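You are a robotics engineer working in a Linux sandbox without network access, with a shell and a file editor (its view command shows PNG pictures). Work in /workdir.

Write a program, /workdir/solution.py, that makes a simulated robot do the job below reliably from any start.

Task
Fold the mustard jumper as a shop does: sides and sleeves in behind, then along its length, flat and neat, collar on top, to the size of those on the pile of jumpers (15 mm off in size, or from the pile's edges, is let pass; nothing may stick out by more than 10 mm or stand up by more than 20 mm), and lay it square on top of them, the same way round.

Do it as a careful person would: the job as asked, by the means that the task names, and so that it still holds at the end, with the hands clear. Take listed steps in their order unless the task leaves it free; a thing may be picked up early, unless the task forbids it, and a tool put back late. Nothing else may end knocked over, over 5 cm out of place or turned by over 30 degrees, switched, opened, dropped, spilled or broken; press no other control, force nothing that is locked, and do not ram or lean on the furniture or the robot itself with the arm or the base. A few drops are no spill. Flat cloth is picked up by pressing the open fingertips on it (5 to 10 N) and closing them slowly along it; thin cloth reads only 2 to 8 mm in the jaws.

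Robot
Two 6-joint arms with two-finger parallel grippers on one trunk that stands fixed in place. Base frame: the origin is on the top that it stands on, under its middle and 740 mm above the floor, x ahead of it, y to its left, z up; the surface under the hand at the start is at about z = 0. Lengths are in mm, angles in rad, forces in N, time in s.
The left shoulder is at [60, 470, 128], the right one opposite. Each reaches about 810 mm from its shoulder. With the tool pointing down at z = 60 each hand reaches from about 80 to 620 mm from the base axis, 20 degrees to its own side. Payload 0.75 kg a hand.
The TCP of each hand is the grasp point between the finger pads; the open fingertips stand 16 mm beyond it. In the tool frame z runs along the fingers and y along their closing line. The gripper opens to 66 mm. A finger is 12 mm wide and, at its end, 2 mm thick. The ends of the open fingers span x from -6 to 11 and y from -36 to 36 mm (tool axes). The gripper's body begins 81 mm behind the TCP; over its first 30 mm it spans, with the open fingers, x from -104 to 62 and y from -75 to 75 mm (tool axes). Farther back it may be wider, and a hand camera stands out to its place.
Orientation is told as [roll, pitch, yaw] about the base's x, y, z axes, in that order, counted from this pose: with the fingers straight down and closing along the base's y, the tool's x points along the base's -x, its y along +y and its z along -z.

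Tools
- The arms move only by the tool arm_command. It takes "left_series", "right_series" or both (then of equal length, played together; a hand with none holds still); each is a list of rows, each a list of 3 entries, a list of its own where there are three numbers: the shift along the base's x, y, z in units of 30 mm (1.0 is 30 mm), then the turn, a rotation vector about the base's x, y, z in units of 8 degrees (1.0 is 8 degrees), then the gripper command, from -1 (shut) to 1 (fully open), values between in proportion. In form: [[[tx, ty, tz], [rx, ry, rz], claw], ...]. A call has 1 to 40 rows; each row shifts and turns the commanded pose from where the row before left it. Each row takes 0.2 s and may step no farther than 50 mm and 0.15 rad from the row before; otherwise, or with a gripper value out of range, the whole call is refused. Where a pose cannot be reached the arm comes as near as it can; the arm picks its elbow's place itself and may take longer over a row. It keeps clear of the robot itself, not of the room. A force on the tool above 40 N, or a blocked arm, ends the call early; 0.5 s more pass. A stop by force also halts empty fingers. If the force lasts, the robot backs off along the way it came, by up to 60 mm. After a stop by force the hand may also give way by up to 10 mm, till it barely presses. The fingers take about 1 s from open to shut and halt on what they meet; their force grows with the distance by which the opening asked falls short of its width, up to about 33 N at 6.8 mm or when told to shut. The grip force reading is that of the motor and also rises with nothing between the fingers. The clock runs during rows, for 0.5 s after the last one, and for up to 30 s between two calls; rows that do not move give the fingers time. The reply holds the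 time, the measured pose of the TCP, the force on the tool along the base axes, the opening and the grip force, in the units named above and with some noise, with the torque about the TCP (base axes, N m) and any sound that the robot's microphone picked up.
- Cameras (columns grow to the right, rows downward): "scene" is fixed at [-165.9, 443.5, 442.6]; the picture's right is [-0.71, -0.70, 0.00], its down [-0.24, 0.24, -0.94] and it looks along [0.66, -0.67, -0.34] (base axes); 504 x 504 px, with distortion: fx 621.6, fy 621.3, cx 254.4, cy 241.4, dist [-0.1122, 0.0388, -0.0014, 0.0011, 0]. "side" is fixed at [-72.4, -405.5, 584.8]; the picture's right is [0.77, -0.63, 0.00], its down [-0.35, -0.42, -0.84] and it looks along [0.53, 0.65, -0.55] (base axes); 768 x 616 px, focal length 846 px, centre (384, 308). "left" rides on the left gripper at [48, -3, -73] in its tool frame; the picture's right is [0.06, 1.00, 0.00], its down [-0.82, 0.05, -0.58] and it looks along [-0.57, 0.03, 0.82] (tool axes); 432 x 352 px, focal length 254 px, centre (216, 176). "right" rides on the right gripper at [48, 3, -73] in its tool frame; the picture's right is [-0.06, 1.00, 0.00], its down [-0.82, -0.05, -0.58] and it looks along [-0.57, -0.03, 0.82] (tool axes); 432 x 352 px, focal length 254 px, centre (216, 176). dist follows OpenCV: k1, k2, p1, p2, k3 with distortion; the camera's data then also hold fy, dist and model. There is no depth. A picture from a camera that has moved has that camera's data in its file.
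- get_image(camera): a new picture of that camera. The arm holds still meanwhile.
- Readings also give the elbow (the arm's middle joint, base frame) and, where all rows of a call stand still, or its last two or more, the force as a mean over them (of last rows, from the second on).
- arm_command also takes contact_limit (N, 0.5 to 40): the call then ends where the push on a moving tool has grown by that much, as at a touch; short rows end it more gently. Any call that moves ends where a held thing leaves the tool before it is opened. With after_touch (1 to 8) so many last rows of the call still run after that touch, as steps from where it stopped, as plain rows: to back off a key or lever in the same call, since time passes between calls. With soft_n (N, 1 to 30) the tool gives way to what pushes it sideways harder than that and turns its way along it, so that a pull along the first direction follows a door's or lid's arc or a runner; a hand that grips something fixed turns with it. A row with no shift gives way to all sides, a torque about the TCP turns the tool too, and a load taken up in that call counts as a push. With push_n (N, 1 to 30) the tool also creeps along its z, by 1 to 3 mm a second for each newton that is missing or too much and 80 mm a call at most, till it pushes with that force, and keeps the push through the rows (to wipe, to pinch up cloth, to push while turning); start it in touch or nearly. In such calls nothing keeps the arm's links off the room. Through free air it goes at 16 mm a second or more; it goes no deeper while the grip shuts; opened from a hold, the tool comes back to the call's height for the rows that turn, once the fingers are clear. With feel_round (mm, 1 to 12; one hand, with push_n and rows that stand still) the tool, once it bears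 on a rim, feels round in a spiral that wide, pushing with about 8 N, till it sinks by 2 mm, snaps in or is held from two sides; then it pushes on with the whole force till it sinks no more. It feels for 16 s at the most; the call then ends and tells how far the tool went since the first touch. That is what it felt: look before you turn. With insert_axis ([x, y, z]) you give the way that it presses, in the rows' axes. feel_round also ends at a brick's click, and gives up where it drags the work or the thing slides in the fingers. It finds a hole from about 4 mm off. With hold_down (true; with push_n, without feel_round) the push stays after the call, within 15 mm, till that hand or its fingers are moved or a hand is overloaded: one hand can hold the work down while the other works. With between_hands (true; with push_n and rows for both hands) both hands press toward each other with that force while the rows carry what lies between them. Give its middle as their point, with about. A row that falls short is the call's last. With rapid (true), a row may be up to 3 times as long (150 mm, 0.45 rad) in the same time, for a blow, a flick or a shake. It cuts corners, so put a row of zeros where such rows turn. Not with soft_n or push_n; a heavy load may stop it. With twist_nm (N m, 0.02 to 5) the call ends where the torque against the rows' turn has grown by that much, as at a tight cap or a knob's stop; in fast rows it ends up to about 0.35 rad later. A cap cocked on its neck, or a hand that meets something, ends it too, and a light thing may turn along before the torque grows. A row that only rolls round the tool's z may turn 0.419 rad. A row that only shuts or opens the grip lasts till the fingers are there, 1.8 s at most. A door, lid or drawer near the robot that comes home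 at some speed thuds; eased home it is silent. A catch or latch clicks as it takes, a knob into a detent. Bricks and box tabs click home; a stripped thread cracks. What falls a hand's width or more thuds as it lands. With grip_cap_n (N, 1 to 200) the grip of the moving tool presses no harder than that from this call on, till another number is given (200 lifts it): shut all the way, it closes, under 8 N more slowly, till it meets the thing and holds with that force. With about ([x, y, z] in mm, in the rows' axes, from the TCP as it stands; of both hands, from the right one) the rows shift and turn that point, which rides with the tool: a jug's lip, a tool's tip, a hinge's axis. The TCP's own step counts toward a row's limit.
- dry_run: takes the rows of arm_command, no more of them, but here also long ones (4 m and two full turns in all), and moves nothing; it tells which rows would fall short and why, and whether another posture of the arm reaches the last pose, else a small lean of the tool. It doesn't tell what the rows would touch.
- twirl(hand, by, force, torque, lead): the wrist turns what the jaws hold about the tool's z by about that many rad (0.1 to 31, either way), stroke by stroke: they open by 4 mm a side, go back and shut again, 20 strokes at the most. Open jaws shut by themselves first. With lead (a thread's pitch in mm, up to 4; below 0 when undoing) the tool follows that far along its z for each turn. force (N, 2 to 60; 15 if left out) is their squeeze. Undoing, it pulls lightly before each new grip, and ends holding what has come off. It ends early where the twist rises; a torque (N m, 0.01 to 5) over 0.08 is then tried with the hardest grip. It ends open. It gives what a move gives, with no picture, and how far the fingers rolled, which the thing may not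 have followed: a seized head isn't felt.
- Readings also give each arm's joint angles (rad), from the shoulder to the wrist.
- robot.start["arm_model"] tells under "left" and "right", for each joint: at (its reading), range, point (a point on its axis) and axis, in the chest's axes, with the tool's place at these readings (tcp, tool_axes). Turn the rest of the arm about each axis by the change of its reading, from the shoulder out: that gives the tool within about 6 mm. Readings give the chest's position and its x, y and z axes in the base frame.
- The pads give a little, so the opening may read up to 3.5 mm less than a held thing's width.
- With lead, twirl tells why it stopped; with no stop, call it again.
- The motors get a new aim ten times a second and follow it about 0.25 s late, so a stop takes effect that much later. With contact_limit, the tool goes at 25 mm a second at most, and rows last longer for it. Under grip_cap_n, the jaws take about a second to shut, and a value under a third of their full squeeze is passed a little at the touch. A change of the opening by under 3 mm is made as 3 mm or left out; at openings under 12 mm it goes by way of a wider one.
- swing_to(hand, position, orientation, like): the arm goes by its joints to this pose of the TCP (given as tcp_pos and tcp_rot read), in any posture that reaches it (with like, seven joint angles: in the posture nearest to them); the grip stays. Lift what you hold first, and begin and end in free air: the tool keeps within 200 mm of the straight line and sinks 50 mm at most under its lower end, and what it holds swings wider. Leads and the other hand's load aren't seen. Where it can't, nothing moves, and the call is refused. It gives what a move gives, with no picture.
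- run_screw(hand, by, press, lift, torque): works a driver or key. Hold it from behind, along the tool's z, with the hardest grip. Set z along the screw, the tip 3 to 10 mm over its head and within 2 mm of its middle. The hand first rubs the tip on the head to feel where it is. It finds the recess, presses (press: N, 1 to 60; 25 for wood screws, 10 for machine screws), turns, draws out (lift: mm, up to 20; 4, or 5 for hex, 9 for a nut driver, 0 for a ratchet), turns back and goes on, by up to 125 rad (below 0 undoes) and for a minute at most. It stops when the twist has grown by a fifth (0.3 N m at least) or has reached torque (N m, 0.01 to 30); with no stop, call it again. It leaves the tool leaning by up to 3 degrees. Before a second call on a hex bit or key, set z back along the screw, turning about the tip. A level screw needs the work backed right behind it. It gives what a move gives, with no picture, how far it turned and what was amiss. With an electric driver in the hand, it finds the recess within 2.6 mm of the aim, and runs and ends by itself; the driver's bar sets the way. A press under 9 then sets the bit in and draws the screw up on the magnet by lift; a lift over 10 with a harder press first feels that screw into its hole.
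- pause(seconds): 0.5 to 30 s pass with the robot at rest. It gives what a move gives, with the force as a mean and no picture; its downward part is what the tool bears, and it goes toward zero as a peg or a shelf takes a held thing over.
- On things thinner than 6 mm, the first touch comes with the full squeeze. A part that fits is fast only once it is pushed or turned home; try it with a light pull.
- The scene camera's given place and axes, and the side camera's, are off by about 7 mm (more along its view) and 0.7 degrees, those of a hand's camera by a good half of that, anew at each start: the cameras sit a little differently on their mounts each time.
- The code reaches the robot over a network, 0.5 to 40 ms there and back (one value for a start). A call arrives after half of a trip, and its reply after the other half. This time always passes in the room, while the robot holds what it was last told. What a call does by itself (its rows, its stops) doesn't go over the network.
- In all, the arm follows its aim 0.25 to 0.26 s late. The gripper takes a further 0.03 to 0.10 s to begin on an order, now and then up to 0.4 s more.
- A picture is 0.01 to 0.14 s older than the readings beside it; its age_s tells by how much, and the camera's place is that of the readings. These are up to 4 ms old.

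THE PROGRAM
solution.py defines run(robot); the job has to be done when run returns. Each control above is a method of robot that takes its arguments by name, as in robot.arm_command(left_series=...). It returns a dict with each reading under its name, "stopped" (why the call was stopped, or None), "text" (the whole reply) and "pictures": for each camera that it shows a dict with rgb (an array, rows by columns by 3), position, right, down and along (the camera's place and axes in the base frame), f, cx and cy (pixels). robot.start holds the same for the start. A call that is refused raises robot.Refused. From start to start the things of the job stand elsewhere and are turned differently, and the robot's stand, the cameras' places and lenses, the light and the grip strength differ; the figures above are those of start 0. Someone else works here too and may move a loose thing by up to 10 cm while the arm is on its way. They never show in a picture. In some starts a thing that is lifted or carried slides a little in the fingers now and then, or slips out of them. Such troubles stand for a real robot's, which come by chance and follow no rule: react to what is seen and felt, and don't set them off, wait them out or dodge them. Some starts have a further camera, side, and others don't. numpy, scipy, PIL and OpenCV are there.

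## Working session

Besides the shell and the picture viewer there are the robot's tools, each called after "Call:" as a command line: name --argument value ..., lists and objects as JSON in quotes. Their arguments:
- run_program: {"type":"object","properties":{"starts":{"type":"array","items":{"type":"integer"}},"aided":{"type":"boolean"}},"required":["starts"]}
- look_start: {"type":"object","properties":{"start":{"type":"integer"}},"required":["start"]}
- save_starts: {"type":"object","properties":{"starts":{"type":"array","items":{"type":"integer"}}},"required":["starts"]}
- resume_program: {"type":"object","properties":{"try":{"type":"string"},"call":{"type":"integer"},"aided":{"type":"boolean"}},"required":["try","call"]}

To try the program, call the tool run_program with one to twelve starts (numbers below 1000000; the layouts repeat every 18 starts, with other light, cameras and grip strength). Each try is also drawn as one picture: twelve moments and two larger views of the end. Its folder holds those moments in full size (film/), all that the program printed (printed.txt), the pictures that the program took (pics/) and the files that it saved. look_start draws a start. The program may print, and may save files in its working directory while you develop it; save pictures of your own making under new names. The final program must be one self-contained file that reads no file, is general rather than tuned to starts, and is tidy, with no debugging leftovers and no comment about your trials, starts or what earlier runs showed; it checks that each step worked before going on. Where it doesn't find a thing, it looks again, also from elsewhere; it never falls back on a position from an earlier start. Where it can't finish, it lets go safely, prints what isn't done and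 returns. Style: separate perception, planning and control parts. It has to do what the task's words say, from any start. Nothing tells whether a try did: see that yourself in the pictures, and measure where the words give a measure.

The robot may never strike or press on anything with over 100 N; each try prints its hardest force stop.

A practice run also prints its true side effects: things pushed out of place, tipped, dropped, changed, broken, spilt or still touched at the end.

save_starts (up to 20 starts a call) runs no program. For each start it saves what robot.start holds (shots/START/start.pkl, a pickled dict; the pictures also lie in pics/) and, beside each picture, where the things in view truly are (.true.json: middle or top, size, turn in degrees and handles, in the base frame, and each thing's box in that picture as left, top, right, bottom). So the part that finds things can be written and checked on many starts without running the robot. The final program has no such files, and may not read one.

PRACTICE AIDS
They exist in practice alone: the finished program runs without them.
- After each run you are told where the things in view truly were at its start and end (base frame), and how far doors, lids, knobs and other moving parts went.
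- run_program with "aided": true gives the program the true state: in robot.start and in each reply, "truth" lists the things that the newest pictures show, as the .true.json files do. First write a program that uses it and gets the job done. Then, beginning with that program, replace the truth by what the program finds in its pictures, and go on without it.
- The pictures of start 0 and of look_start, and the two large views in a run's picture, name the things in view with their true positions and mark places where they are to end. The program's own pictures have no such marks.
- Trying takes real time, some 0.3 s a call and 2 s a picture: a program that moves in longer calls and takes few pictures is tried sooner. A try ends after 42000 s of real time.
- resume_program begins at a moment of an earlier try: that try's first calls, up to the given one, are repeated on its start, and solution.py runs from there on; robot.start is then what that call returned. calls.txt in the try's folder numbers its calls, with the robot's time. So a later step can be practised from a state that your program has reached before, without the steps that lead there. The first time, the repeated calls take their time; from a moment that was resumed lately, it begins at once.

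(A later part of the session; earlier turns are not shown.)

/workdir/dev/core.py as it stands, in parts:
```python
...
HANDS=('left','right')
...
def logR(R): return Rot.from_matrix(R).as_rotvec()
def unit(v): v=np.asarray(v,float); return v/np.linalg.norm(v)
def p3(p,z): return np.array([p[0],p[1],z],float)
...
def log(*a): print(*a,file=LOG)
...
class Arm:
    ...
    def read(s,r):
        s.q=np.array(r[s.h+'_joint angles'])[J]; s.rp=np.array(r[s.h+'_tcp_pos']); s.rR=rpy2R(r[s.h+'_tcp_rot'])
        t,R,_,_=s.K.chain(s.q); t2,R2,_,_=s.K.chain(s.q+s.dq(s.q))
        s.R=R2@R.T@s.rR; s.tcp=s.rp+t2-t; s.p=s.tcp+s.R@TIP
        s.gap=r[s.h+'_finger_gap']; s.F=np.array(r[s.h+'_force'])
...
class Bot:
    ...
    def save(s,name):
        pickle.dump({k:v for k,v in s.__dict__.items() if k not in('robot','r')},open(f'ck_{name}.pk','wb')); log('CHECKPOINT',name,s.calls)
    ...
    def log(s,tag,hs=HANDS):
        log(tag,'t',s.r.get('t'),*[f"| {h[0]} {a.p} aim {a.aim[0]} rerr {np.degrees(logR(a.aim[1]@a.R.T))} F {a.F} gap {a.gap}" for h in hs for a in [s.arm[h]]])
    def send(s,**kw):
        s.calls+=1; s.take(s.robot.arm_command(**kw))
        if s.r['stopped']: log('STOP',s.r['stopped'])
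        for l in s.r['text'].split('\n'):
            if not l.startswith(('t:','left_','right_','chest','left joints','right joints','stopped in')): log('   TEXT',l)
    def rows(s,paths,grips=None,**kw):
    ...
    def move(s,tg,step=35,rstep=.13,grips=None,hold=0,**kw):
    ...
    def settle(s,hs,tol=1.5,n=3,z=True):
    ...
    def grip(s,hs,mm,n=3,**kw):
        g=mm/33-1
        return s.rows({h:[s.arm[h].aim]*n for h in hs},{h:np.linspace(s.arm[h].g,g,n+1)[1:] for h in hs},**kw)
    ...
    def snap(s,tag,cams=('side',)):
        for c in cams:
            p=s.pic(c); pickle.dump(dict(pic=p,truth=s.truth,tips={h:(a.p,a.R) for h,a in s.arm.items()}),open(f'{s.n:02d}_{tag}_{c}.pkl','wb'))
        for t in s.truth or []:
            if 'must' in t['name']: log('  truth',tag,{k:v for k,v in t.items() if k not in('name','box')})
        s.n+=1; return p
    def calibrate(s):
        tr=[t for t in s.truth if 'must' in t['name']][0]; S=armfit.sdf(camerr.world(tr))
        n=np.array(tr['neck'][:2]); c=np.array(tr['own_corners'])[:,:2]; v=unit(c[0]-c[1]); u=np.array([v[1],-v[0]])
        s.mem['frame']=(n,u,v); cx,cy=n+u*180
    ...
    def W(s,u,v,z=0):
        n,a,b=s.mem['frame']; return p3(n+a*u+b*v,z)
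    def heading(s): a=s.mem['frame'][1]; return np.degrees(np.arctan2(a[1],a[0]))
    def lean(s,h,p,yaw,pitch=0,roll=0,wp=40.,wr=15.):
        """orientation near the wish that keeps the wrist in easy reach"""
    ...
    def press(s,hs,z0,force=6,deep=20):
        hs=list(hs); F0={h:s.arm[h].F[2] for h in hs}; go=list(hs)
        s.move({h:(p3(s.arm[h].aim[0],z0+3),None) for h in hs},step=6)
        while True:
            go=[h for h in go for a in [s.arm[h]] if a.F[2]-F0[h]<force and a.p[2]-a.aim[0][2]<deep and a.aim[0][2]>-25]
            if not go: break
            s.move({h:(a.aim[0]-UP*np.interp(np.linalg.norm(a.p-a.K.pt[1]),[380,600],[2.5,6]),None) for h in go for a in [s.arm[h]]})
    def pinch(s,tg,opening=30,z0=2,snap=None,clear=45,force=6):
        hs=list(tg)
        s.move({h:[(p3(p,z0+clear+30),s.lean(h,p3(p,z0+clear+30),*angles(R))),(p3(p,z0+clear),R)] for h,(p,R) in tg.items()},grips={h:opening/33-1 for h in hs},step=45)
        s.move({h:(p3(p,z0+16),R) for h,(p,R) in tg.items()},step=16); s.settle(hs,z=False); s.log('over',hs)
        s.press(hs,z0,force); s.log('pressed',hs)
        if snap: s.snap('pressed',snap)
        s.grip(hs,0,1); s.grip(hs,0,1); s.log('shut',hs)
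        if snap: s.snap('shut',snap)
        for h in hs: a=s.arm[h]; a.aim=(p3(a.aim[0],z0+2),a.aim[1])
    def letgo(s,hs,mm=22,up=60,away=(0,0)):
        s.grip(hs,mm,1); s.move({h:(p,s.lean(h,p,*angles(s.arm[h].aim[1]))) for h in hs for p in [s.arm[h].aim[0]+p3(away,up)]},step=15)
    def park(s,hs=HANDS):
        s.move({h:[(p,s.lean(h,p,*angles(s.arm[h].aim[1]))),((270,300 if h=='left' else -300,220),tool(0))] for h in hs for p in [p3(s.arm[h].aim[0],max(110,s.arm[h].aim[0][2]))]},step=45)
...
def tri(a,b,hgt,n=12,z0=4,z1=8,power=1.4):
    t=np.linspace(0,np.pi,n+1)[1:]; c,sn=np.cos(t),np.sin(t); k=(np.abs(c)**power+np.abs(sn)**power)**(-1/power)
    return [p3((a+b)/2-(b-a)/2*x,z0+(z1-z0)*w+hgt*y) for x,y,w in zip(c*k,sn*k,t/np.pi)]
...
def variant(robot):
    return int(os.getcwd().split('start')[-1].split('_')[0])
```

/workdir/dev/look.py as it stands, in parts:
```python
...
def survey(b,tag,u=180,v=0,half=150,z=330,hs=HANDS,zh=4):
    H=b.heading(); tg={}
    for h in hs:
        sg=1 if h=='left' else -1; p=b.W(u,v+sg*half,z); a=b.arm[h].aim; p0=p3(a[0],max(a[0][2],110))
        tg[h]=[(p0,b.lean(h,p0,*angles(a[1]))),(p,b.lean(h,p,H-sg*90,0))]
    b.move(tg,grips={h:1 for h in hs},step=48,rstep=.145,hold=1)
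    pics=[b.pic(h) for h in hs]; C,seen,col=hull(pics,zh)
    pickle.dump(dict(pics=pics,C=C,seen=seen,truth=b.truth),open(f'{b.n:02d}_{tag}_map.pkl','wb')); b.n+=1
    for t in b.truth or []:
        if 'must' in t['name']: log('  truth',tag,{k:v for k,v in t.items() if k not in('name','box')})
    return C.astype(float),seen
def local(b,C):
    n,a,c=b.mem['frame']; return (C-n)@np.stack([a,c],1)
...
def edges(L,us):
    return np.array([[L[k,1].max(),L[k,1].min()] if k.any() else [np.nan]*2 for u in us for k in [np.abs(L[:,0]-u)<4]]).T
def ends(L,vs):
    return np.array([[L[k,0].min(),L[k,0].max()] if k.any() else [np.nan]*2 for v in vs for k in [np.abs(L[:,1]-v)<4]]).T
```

View /tmp/s.png

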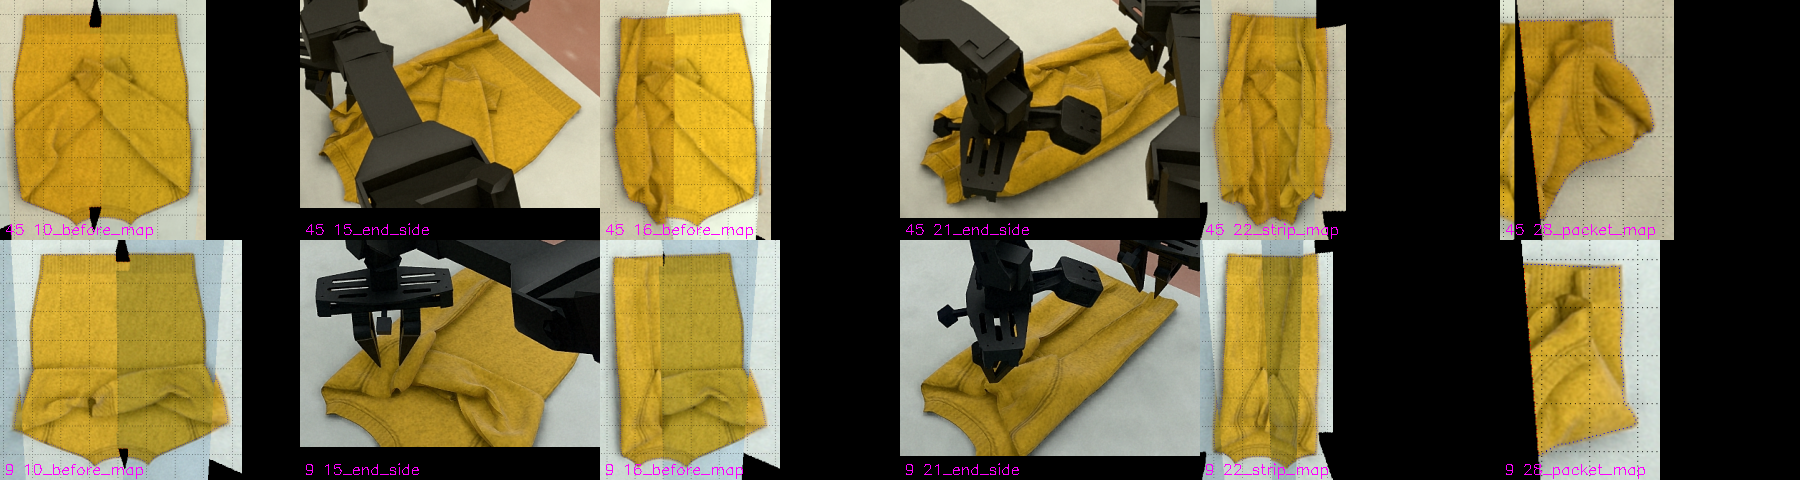

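```bash
cd /workdir/dev; python sheet.py 010 '22*,23*,24*,25*,26*,27*' 3 1500; grep -v "truth\|TEXT" ../runs/010_start9/log.txt | cut -c1-200 | sed 's/rerr \[[^]]*\]//g'
```

```text
/workdir/runs/010_start9
refit [ 2.5 -1.1] 0.4 4.1
edges [[ 121.9  182.7  179.5  172.3  153.2  151.   150.8  149.6  144.4  138.2  132.1  129.9]
 [-121.1 -181.3 -189.5 -182.7 -170.9 -152.  -151.2 -150.4 -144.6 -137.8 -132.  -130.2]]
grips [ 66.4 173.9] [325.  123.1]
over t 84.7 | r [202.9 173.2  14. ] aim [201.8 173.3  18. ]  F [-1.4 -6.2  0.7] gap 29.9 | l [460.1 124.1  23.2] aim [460.7 124.   18. ]  F [ 0.8 -0.3  2.1] g
pressed t 88.0 | r [204.8 180.2   6.4] aim [201.8 173.3  -7. ]  F [ 0.1  1.8 12.2] gap 30.2 | l [460.6 123.3   0.4] aim [460.7 124.  -10.2]  F [ 0.3  0.3 10.2] g
shut t 90.5 | r [207.5 179.3   6.1] aim [201.8 173.3  -7. ]  F [ 0.6 -1.6  7.3] gap 2.6 | l [460.6 120.2   0.5] aim [460.7 124.  -10.2]  F [ 2.5 -6.4 14.6] gap 3
laid t 95.2 | l [456.8  69.6  14.2] aim [461.1  65.9  14. ]  F [-5.   5.2  0.3] gap 3.4 | r [204.5  19.2   9.6] aim [202.8  13.4  14. ]  F [1.6 7.1 7.5] gap 2
refit [-0.4  6.1] 1.5 1.9
edges [[137.2 190.  185.2 178.  167.9 154.  154.  153.8 148.7 142.8 135.8 133.6]
 [-69.9 -69.2 -69.2 -69.  -70.2 -72.3 -72.3 -73.2 -72.4 -71.5 -72.5 -71.5]]
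grips [ 65.6 182.3] [325.  128.6]
over t 112.2 | l [ 208.9 -175.5   16.5] aim [ 207.5 -175.    18. ]  F [ 0.7  0.1 -0.1] gap 29.6 | r [ 463.7 -112.9   13.3] aim [ 465.1 -113.    18. ]  F [2.6 
pressed t 114.7 | l [ 209.2 -179.2    9.7] aim [ 207.5 -175.    -1. ]  F [-0.2 -1.3  6. ] gap 29.6 | r [ 465.7 -111.5    3.3] aim [ 465.1 -113.    -5.5]  F [ 0.1
shut t 117.2 | l [ 210.  -178.7    8.9] aim [ 207.5 -175.    -1. ]  F [0.1 1.2 6.2] gap 1.8 | r [ 464.8 -108.5    3.5] aim [ 465.1 -113.    -5.5]  F [-1.   2.6 1
laid t 122.5 | l [199.6  -2.2  11.1] aim [201.9   1.4  14. ]  F [ 1.5 -7.7  5.8] gap 1.8 | r [460.7 -47.3  12.5] aim [462.8 -43.9  14. ]  F [-2.9 -3.1  0.3] g
CHECKPOINT sides 113
edges [[ 93.1  93.1  90.2  77.2  74.3  73.3  70.3  67.4  65.4  63.5  61.5  59.5]
 [-87.2 -88.1 -88.  -90.1 -92.9 -95.  -96.  -96.9 -96.9 -98.9 -98.8 -97.8]]
ends [[ 10.6   2.4  -0.    8.8  10.8   3.6  15.2]
 [363.6 360.6 362.4 363.2 364.  365.8 196.3]]
over t 140.9 | l [158.4  81.6  23.7] aim [158.9  81.   18. ]  F [ 0.7 -1.9  0.1] gap 34.1 | r [156.6 -63.6  22.9] aim [157.1 -63.4  18. ]  F [-0.2 -0.5  1.5] 
pressed t 144.4 | l [159.9  79.7   8.3] aim [158.9  81.   -4.3]  F [-0.4  1.3  8.6] gap 33.8 | r [158.2 -60.5   8.3] aim [157.1 -63.4  -1.8]  F [ 0.2 -0.7  6.
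shut t 146.4 | l [160.9  78.9   8.8] aim [158.9  81.   -4.3]  F [1.5 0.2 7.7] gap 2.6 | r [158.1 -60.6   7.9] aim [157.1 -63.4  -1.8]  F [-0.4  0.4  6.2] gap 
laid t 153.8 | l [300.7  87.   31.1] aim [297.9  85.4  22. ]  F [ 4.5 -3.3  1.5] gap 2.6 | r [445.  -39.7  22.4] aim [466.9 -53.5  22. ]  F [-10.8   2.4   1.2
edges [[  -2.8   -2.4   -1.     0.1    0.7    1.9    2.4    3.7    4.9    5.5]
 [ -80.  -103.5  -92.3  -93.8  -92.3  -92.2  -93.8  -93.5  -93.1  -27.5]]
ends [[181.6 175.5 170.3 166.9   nan   nan   nan]
 [352.8 354.6 356.4 358.2   nan   nan   nan]]
CHECKPOINT packet 138
real 693.4252355098724
```

View /tmp/s.png

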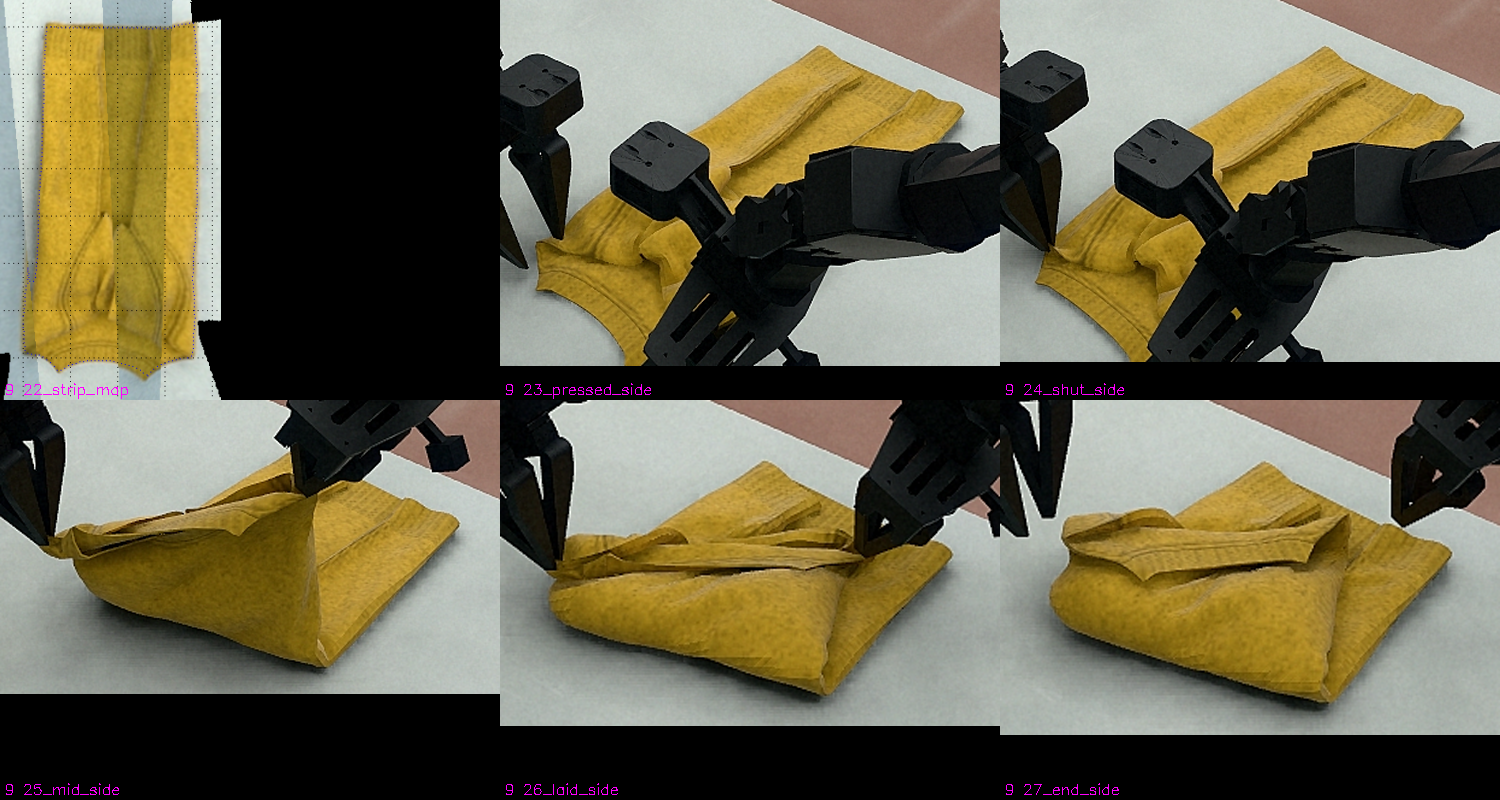

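```bash
cd /workdir; sed -n '112,115p' runs/010_start9/calls.txt
python - <<'EOF'
s=open('/workdir/dev/core.py').read()
s=s.replace("""'right joints','stopped in')): log""","""'right joints','stopped in','stops so far')): log""")
s=s.replace("""f"| {h[0]} {a.p} aim {a.aim[0]} rerr {np.degrees(logR(a.aim[1]@a.R.T))} F {a.F} gap {a.gap}\"""","""f"| {h[0]} {a.p} e {a.p-a.aim[0]} Fz {a.F[2]} gap {a.gap}\"""")
s=s.replace("""        for t in s.truth or []:
            if 'must' in t['name']: log('  truth',tag,{k:v for k,v in t.items() if k not in('name','box')})
        s.n+=1; return p""","""        s.n+=1; return p
    def logtruth(s,tag):
        for t in s.truth or []:
            if 'must' in t['name']: log('  truth',tag,*[np.array(t[k]).astype(int).tolist() for k in('centre','corners','top_z','neck')])""")
s=s.replace("s.settle(hs,z=False); s.log('over',hs)","s.settle(hs,z=False)").replace("s.press(hs,z0,force); s.log('pressed',hs)","s.press(hs,z0,force)")
open('/workdir/dev/core.py','w').write(s)
s=open('/workdir/dev/look.py').read()
s=s.replace("""    for t in b.truth or []:
        if 'must' in t['name']: log('  truth',tag,{k:v for k,v in t.items() if k not in('name','box')})
""","    b.logtruth(tag)\n")
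s+='''
def stripfit(b,C,seen,u0=40,u1=340):
    for _ in range(2):
        L=local(b,C[seen]); k=(L[:,0]>u0)&(L[:,0]<u1); m=np.median(L[:,1])
        m=(L[k,1].max()+L[k,1].min())/2
        p=(np.polyfit(*L[k&(L[:,1]>m)].T,1)+np.polyfit(*L[k&(L[:,1]<m)].T,1))/2
        n,a,c=b.mem['frame']; a2=unit(a+c*p[0]); b.mem['frame']=(n+c*p[1],a2,np.array([-a2[1],a2[0]]))
    return local(b,C)
'''
open('/workdir/dev/look.py','w').write(s)
EOF
cat > solution.py <<'EOF'
import sys; sys.path.insert(0,'/workdir/dev')
from look import *
def length(b,hk=.85):
    C,seen=survey(b,'strip',half=130); L=stripfit(b,C,seen); H=b.heading()
    E=edges(L,range(30,370,40)); log('edges',E); log('ends',ends(L,range(-60,61,20)))
    ways={}; tg={}; pts={}; top=L[:,0].min()
    for h,sg in zip(HANDS,(1,-1)):
        v=E[0 if sg>0 else 1,-1]-sg*16; e=ends(L,[v])[:,0]; pts[h]=np.array([e[1]-9,v])
        p=b.W(*pts[h]); tg[h]=(p,b.lean(h,p,H-sg*90,28,wp=5))
    b.pinch(tg,32); n=16
    for h,sg in zip(HANDS,(1,-1)):
        u,v=pts[h]; P=tri(b.W(u,v),b.W(top+32,v),(u-top)/2*hk-10,n,power=1.5,z1=28)
        ways[h]=[(x,b.lean(h,x,H-sg*90,28,wp=10)) for x in P]
    b.move({h:w[:n//2] for h,w in ways.items()},step=25); b.snap('mid'); b.move({h:w[n//2:] for h,w in ways.items()},step=25); b.log('laid'); b.snap('laid')
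    b.letgo(HANDS); C,seen=survey(b,'packet',u=90,half=130,zh=10); L=stripfit(b,C,seen,40,150); b.snap('end')
    log('edges',edges(L,range(20,200,20))); log('ends',ends(L,range(-60,61,20))); b.mem['L']=L
def carry(b):
    h='left'; L=b.mem['L']; H=b.heading(); b.park(['right'])
    p=b.W(ends(L,[0])[1,0]-14,0); b.pinch({h:(p,b.lean(h,p,H-90))},46,z0=4,snap=('side',))
    c=np.array([299,556.]); a=7; d=np.array([np.cos(np.radians(a)),np.sin(np.radians(a))])
    way=[(x,b.lean(h,x,H-90)) for x in tri(p,p-2*(b.W(150,0)-b.W(0,0)),230,12)[:6]]
    b.move({h:way[:3]},step=25); b.snap('lift'); b.move({h:way[3:]},step=25); b.snap('hang',('side','scene')); b.log('hang',[h])
    s=p3(c-d*130,290); q=way[-1][0]+UP*50
    b.move({h:[(x,b.lean(h,x,H-90+(180+a-H)*t)) for t in np.linspace(0,1,9) for x in [q+(s-q)*t+np.array([90,0,0])*np.sin(np.pi*t)]]},step=25); b.snap('over',('side',))
    way=[(x,b.lean(h,x,90+a)) for x in [p3(c+d*u,z) for u,z in((-100,255),(-60,215),(-20,175),(20,135),(50,108),(78,96))]]
    b.move({h:way[:3]},step=20); b.snap('down'); b.move({h:way[3:]},step=20); b.snap('laid'); b.log('laid',[h])
    b.letgo([h],40); b.mem['frame']=(c-d*90,d,np.array([-d[1],d[0]])); survey(b,'final',90,-130,0,380,[h],90); b.snap('end')
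def run(robot):
    st=variant(robot); T=time.time()
    b=Bot(robot,f'/workdir/runs/010_start{st}/ck_sides.pk')
    length(b); b.save('packet'); carry(b)
    log('real',time.time()-T)
EOF
```

```text
112 129.8 s get_image
113 132.2 s arm_command
114 136.1 s arm_command
115 136.1 s get_image
```

Call:
resume_program --try "010_start9" --call 113 --aided true

```text
start 9: the program ran to its end; ended at 198 s after 49 calls; force stops 0; side effects: none; picture: runs/011_start9/film.png
truly, at the start (base frame, mm): mustard jumper middle [317.0, 0.0, 2.0], its own corners (two of the hem, then the upper outer ends) [[418.0, 353.0, 6.0], [418.0, -353.0, 6.0], [175.0, -164.0, 1.0], [175.0, 164.0, 1.0]], the middle of its top edge [134.0, 0.0, 2.0], 100% lying open; folded blue jumper middle [299.0, 556.0, 64.0], turned 97.0 degrees; folded red jumper middle [295.0, 545.0, 38.0], turned 98.0 degrees; folded green jumper middle [302.0, 543.0, 13.0], turned 95.0 degrees
truly, at the end (base frame, mm): mustard jumper middle [334.0, 558.0, 98.0], its own corners (two of the hem, then the upper outer ends) [[332.0, 603.0, 104.0], [327.0, 526.0, 106.0], [281.0, 596.0, 100.0], [305.0, 535.0, 90.0]], the middle of its top edge [281.0, 551.0, 79.0], 19% lying open; folded blue jumper middle [299.0, 556.0, 64.0], turned 97.0 degrees; folded red jumper middle [295.0, 545.0, 38.0], turned 98.0 degrees; folded green jumper middle [302.0, 543.0, 13.0], turned 95.0 degrees
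```

```bash
cd /workdir/dev; cat ../runs/011*/log.txt | cut -c1-200; python sheet.py 011 '*' 5 1900
```

```text
  truth strip [294, 5, 10] [[154, 92, 2], [147, -70, 3], [499, -81, 10], [501, 76, 8]] 35 [144, 17, 2]
edges [[ 83.4  82.   79.6  79.1  79.8  79.3  79.2  79.8  79.4]
 [-81.  -79.4 -79.7 -80.9 -81.5 -79.9 -79.2 -78.4 -76. ]]
ends [[  8.4  -2.3   6.   10.1   9.2   3.3   1.8]
 [368.  365.2 364.4 364.5 363.7 362.9 362.1]]
shut t 145.6 | l [492.9  56.5   4.5] e [ 1.7 -3.6 17.5] Fz 10.5 gap 4.7 | r [493.3 -60.7   8.3] e [1.2 2.9 9.3] Fz 7.9 gap 3.1
laid t 153.2 | l [171.4  74.1  36.7] e [3.2 0.8 8.7] Fz 1.0 gap 4.7 | r [166.6 -49.6  34.3] e [3.4 0.5 6.3] Fz 1.8 gap 2.9
  truth packet [240, 9, 15] [[311, 90, 23], [138, 89, 14], [160, -87, 9], [307, -75, 9]] 41 [143, 6, 2]
edges [[ 89.1  90.3  88.6  86.8  86.2  84.4  83.6  83.9  82.1]
 [-86.2 -89.8 -88.6 -87.3 -86.1 -84.8 -83.6 -82.5 -44. ]]
ends [[  3.4   0.9   5.7  11.6  11.3   6.2   7.7]
 [175.5 176.3 177.1 177.8 178.6 180.3 181.2]]
CHECKPOINT packet 135
shut t 173.7 | l [297.2   1.2   7.5] e [-2.  -6.2 15.4] Fz 17.9 gap 7.8
hang t 177.6 | l [154.3  -2.3 216.1] e [  5.   -4.  -19.9] Fz -3.1 gap 4.7
laid t 189.5 | l [373.5 563.8 100.8] e [-2.9 -1.7  4.8] Fz 1.1 gap 4.2
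UNREACHABLE left [345.6 496.2 268. ] 13.7 [-0.12, -0.23, 1.64, 0.02, 1.74, 3.07]
  truth final [334, 558, 98] [[376, 638, 116], [238, 616, 93], [255, 486, 92], [410, 487, 106]] 143 [281, 551, 79]
real 605.9220240116119
```

View /tmp/s.png

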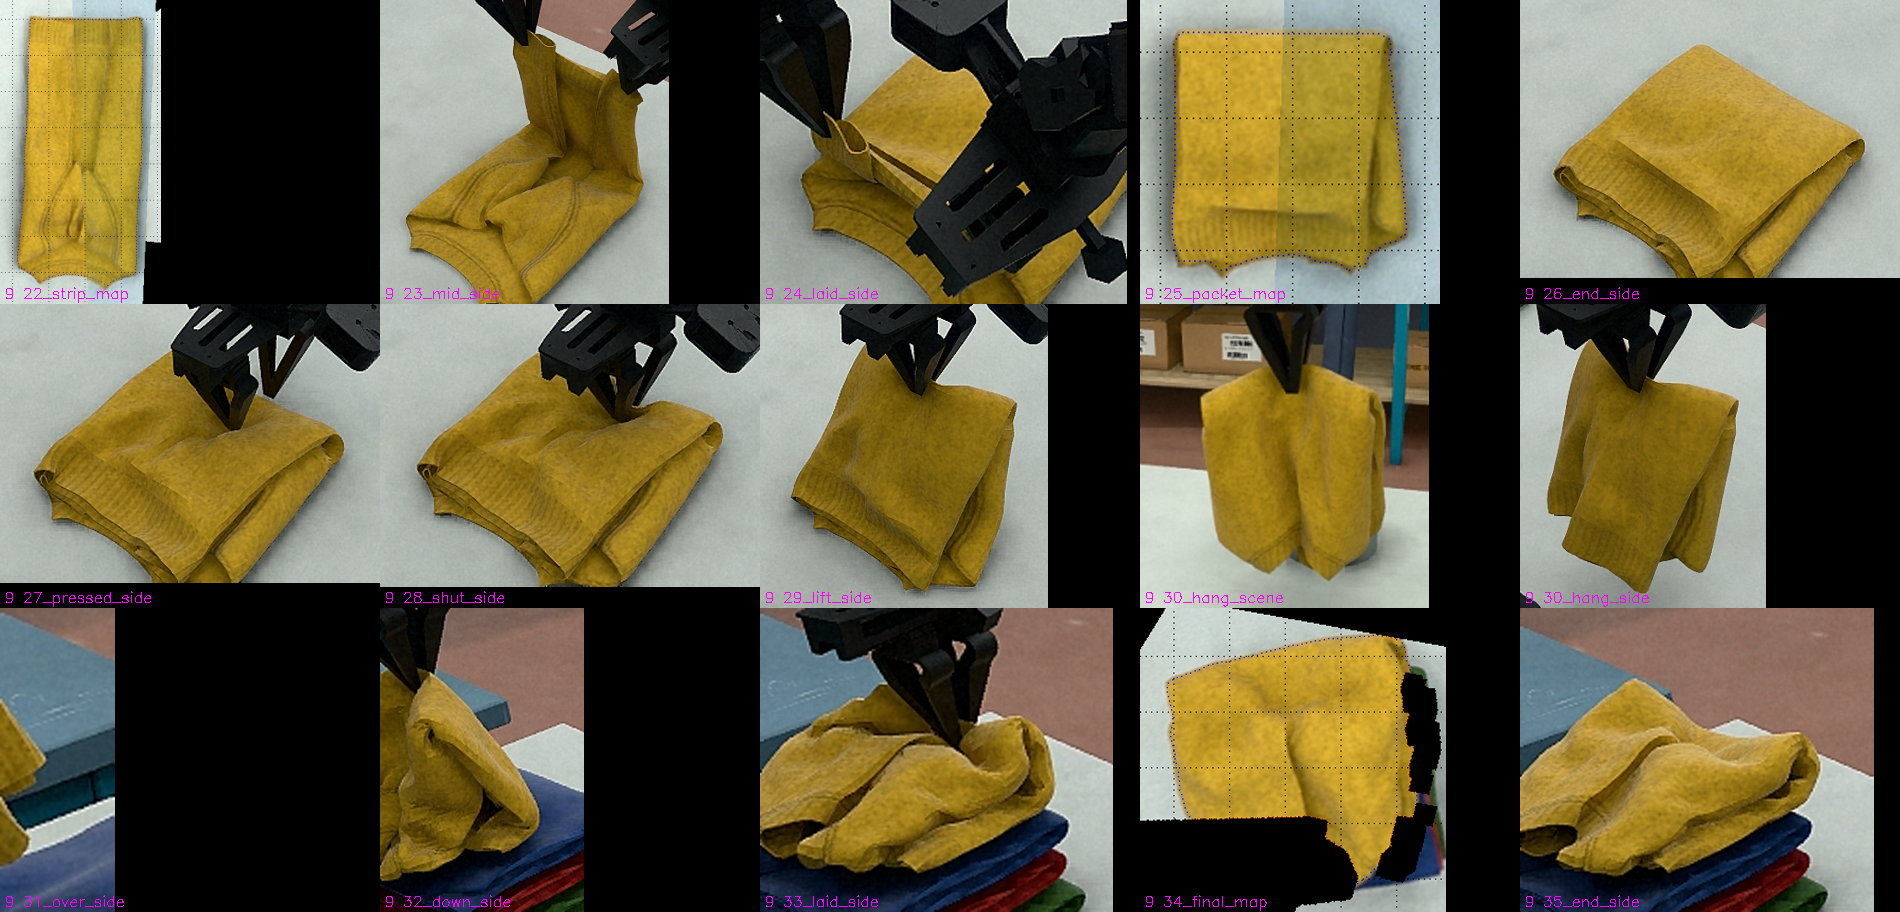

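```bash
cd /workdir; cat > solution.py <<'EOF'
import sys; sys.path.insert(0,'/workdir/dev')
from look import *
def scoop(b,h,e,H,roll=-38,bite=28):
    a=b.arm[h]; R=b.lean(h,e,H,0,roll,wr=3); y=R[:,1]*-np.sign(R[2,1]); out=unit(p3(y,0))
    mid=lambda low,gap:low-y*(gap/2+1)
    b.move({h:[(mid(e+out*14+UP*70,66),R),(mid(e+out*14+UP*14,66),R)]},grips={h:1},step=40); b.settle([h],z=False)
    b.press([h],a.aim[0][2]-14,3); b.log('down',[h]); b.snap('down',('scene',)); low=a.aim[0]+y*34
    low=low-out*24; b.move({h:(mid(low,66),R)},step=6); b.log('in',[h]); b.snap('in',('scene',))
    gaps=np.linspace(66,20,8)[1:]
    b.rows({h:[(mid(low-out*(bite-10)*(i+1)/7,g),R) for i,g in enumerate(gaps)]},{h:gaps/33-1}); b.snap('half',('scene',))
    b.rows({h:[(mid(low-out*(bite-10),10),R)]},{h:-1}); b.grip([h],0,1); b.log('shut',[h]); b.snap('shut',('scene',))
    a.aim=(p3(a.aim[0],6),R)
def carry(b):
    h='left'; L=b.mem['L']; H=b.heading(); b.park(['right']); A=b.arm[h]; ug=98
    e=b.W(ug,edges(L,[ug])[0,0]); scoop(b,h,e,H); p=A.aim[0]
    c=np.array([299,556.]); a=7; d=np.array([np.cos(np.radians(a)),np.sin(np.radians(a))]); n=np.array([-d[1],d[0]])
    way=[(x,b.lean(h,x,H,0,-38*(1-i/5))) for i,x in enumerate(tri(p,p-2*(b.W(0,110)-b.W(0,0)),200,12)[:6])]
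    b.move({h:way[:3]},step=25); b.snap('lift',('scene',)); b.move({h:way[3:]},step=25); b.snap('hang',('side','scene')); b.log('hang',[h])
    c0=c+d*(ug-90); s=p3(c0+n*165,290); q=p3(way[-1][0]+[60,60,0],290)
    b.move({h:[(x,b.lean(h,x,a)) for x in (q,(q+s)/2+[40,0,0],s,s-UP*70)]},step=30); b.snap('over',('side',))
    way=[(x,b.lean(h,x,a,0,r)) for v,z,r in((110,205,5),(60,180,15),(10,150,25),(-30,122,35),(-55,106,42),(-72,98,45)) for x in [p3(c0+n*v,z)]]
    b.move({h:way[:3]},step=20); b.snap('down'); b.move({h:way[3:]},step=20); b.snap('laid'); b.log('laid',[h])
    b.grip([h],36,1); R=A.aim[1]; b.move({h:[(A.aim[0]-p3(n,0)*45+UP*10,R),(A.aim[0]-p3(n,0)*55+UP*70,R)]},step=12)
    p=p3(c-d*60,330); b.move({h:(p,b.lean(h,p,a))},grips={h:1},hold=1); b.snap('top',(h,)); b.logtruth('final'); b.snap('end')
def run(robot):
    st=variant(robot); T=time.time()
    b=Bot(robot,f'/workdir/runs/011_start{st}/ck_packet.pk')
    carry(b)
    log('real',time.time()-T)
EOF
```

```text
(no output)
```

Call:
resume_program --try "011_start9" --call 135 --aided true

```text
start 9: the program ran to its end; ended at 195 s after 33 calls; force stops 2, the hardest at 47 N; side effects: none; picture: runs/012_start9/film.png
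truly, at the start (base frame, mm): mustard jumper middle [317.0, 0.0, 2.0], its own corners (two of the hem, then the upper outer ends) [[418.0, 353.0, 6.0], [418.0, -353.0, 6.0], [175.0, -164.0, 1.0], [175.0, 164.0, 1.0]], the middle of its top edge [134.0, 0.0, 2.0], 100% lying open; folded blue jumper middle [299.0, 556.0, 64.0], turned 97.0 degrees; folded red jumper middle [295.0, 545.0, 38.0], turned 98.0 degrees; folded green jumper middle [302.0, 543.0, 13.0], turned 95.0 degrees
truly, at the end (base frame, mm): mustard jumper middle [318.0, 546.0, 89.0], its own corners (two of the hem, then the upper outer ends) [[331.0, 610.0, 90.0], [319.0, 494.0, 95.0], [275.0, 691.0, 52.0], [270.0, 508.0, 88.0]], the middle of its top edge [228.0, 548.0, 82.0], 27% lying open; folded blue jumper middle [299.0, 556.0, 64.0], turned 97.0 degrees; folded red jumper middle [295.0, 545.0, 38.0], turned 98.0 degrees; folded green jumper middle [302.0, 543.0, 13.0], turned 95.0 degrees
```

```bash
cd /workdir/dev; cat ../runs/012*/log.txt | cut -c1-200; python sheet.py 012 '*' 4 1700
```

```text
down t 170.4 | l [232.1  73.7  23.5] e [ 1.5 -4.6 10.1] Fz 19.4 gap 65.8
in t 171.7 | l [233.9  57.6  23.4] e [ 2.4  3.2 10. ] Fz 16.3 gap 66.0
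STOP stopped in row 2 (left hand): the force on the tool passed its limit at 40 N (the readings are from after the stop); the commanded pose is now the measured one
RESYNC t 172.5 | l [233.3  55.8  22.3] e [ 1.8  1.4 23. ] Fz 3.7 gap 62.7
STOP stopped in row 1 (left hand): the force on the tool passed its limit at 47 N (the readings are from after the stop); the commanded pose is now the measured one
RESYNC t 173.6 | l [233.7  58.3  12.5] e [ 2.4 -0.1 16.3] Fz 1.3 gap 20.8
shut t 174.3 | l [233.2  56.2  14.3] e [-0.5 -2.1  1.8] Fz 3.5 gap 10.9
hang t 178.0 | l [238.5 -55.1 208.2] e [ 0.6 -3.5  2.2] Fz -3.2 gap 10.4
laid t 188.9 | l [314.3 480.9 106.3] e [-1.5 -4.6  8.3] Fz -0.5 gap 9.9
  truth final [318, 546, 89] [[335, 689, 51], [291, 716, 45], [232, 432, 62], [390, 460, 121]] 132 [228, 548, 82]
real 313.6413109302521
```

View /tmp/s.png

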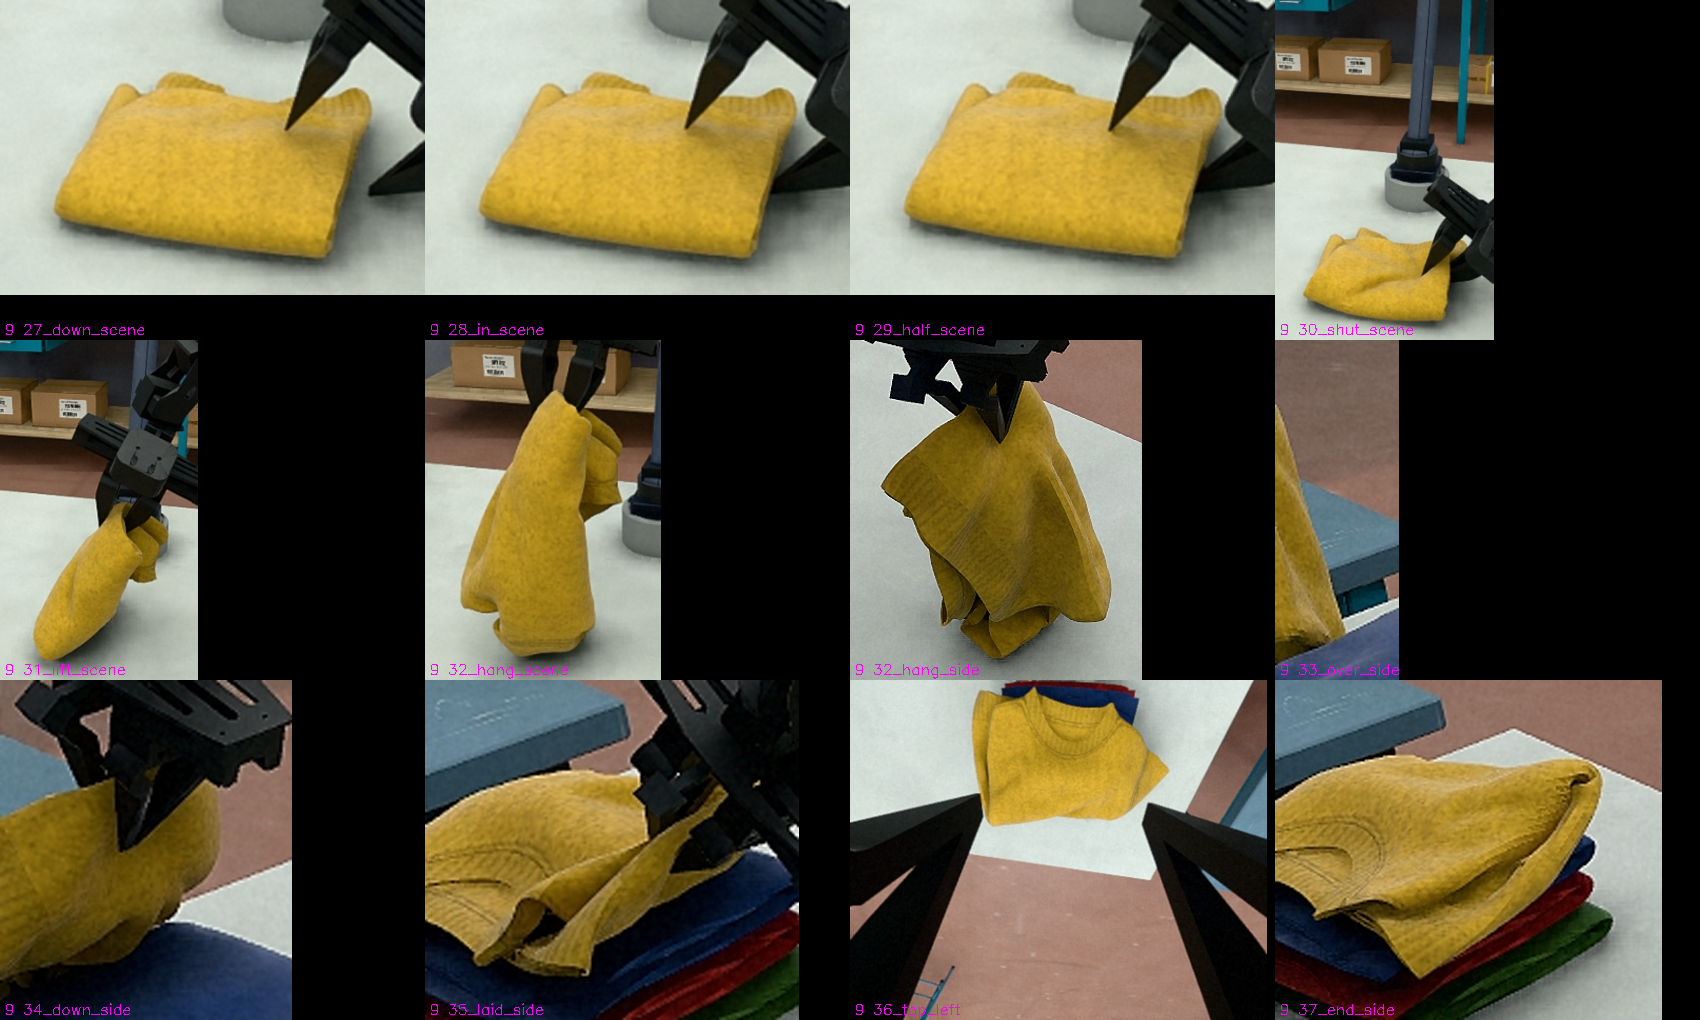

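```bash
cd /workdir; cat > solution.py <<'EOF'
import sys; sys.path.insert(0,'/workdir/dev')
from look import *
def final(b,c,d,a,tag):
    h='left'; p=p3(c-d*40,300); b.move({h:(p,b.lean(h,p,a,-10))},grips={h:1},hold=1); b.snap(tag,(h,)); b.logtruth(tag); b.snap(tag)
def carry(b):
    h='left'; L=b.mem['L']; H=b.heading(); b.park(['right']); A=b.arm[h]
    p=b.W(ends(L,[0])[1,0]-14,0); b.pinch({h:(p,b.lean(h,p,H-90))},46,z0=4)
    c=np.array([299,556.]); a=7; d=np.array([np.cos(np.radians(a)),np.sin(np.radians(a))])
    way=[(x,b.lean(h,x,H-90)) for x in tri(p,p-2*(b.W(110,0)-b.W(0,0)),220,12)[:6]]
    b.move({h:way},step=25); b.log('hang',[h])
    s=p3(c-d*150,290); q=way[-1][0]+UP*60
    b.move({h:[(x,b.lean(h,x,H-90+(180+a-H)*t)) for t in np.linspace(0,1,9) for x in [q+(s-q)*t+np.array([90,0,0])*np.sin(np.pi*t)]]},step=25); b.snap('over',('side','scene'))
    way=[(x,b.lean(h,x,90+a,0,r)) for u,z,r in((-150,240,0),(-100,228,0),(-60,212,5),(-20,188,15),(20,155,25),(50,125,32),(80,98,35)) for x in [p3(c+d*u,z)]]
    b.move({h:way[:3]},step=20); b.snap('down',('side','scene')); b.move({h:way[3:5]},step=20); b.snap('down',('side','scene')); b.move({h:way[5:]},step=20); b.snap('laid',('side','scene')); b.log('laid',[h])
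    b.grip([h],36,1); R=A.aim[1]; b.move({h:[(A.aim[0]+p3(d,0)*30+UP*20,R),(A.aim[0]+p3(d,0)*30+UP*70,R)]},step=12)
    final(b,c,d,a,'final'); b.snap('end',('scene',))
def run(robot):
    st=variant(robot); T=time.time()
    b=Bot(robot,f'/workdir/runs/011_start{st}/ck_packet.pk')
    carry(b); b.save('laid')
    log('real',time.time()-T)
EOF
```

```text
(no output)
```

Call:
resume_program --try "011_start9" --call 135 --aided true

```text
start 9: the program ran to its end; ended at 197 s after 27 calls; force stops 0; side effects: none; picture: runs/013_start9/film.png
truly, at the start (base frame, mm): mustard jumper middle [317.0, 0.0, 2.0], its own corners (two of the hem, then the upper outer ends) [[418.0, 353.0, 6.0], [418.0, -353.0, 6.0], [175.0, -164.0, 1.0], [175.0, 164.0, 1.0]], the middle of its top edge [134.0, 0.0, 2.0], 100% lying open; folded blue jumper middle [299.0, 556.0, 64.0], turned 97.0 degrees; folded red jumper middle [295.0, 545.0, 38.0], turned 98.0 degrees; folded green jumper middle [302.0, 543.0, 13.0], turned 95.0 degrees
truly, at the end (base frame, mm): mustard jumper middle [254.0, 515.0, 75.0], its own corners (two of the hem, then the upper outer ends) [[210.0, 455.0, 8.0], [250.0, 406.0, 5.0], [187.0, 541.0, 79.0], [191.0, 522.0, 81.0]], the middle of its top edge [213.0, 502.0, 89.0], 22% lying open; folded blue jumper middle [299.0, 556.0, 64.0], turned 97.0 degrees; folded red jumper middle [295.0, 545.0, 38.0], turned 98.0 degrees; folded green jumper middle [302.0, 543.0, 13.0], turned 95.0 degrees
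```

```bash
cd /workdir/dev; cat ../runs/013*/log.txt | cut -c1-200; python sheet.py 013 '*' 4 1500
```

```text
shut t 172.9 | l [297.8   4.4   8.3] e [-1.3 -3.1 11.2] Fz 7.8 gap 7.0
hang t 176.1 | l [193.3  -0.4 205.7] e [  4.1  -3.7 -20.3] Fz -2.8 gap 3.6
laid t 189.7 | l [377.7 564.5 102.3] e [-0.7 -1.2  4.3] Fz -0.3 gap 3.4
  truth final [254, 515, 75] [[269, 613, 86], [165, 424, 12], [233, 384, 8], [393, 548, 101]] 128 [213, 502, 89]
CHECKPOINT laid 162
real 350.7927277088165
```

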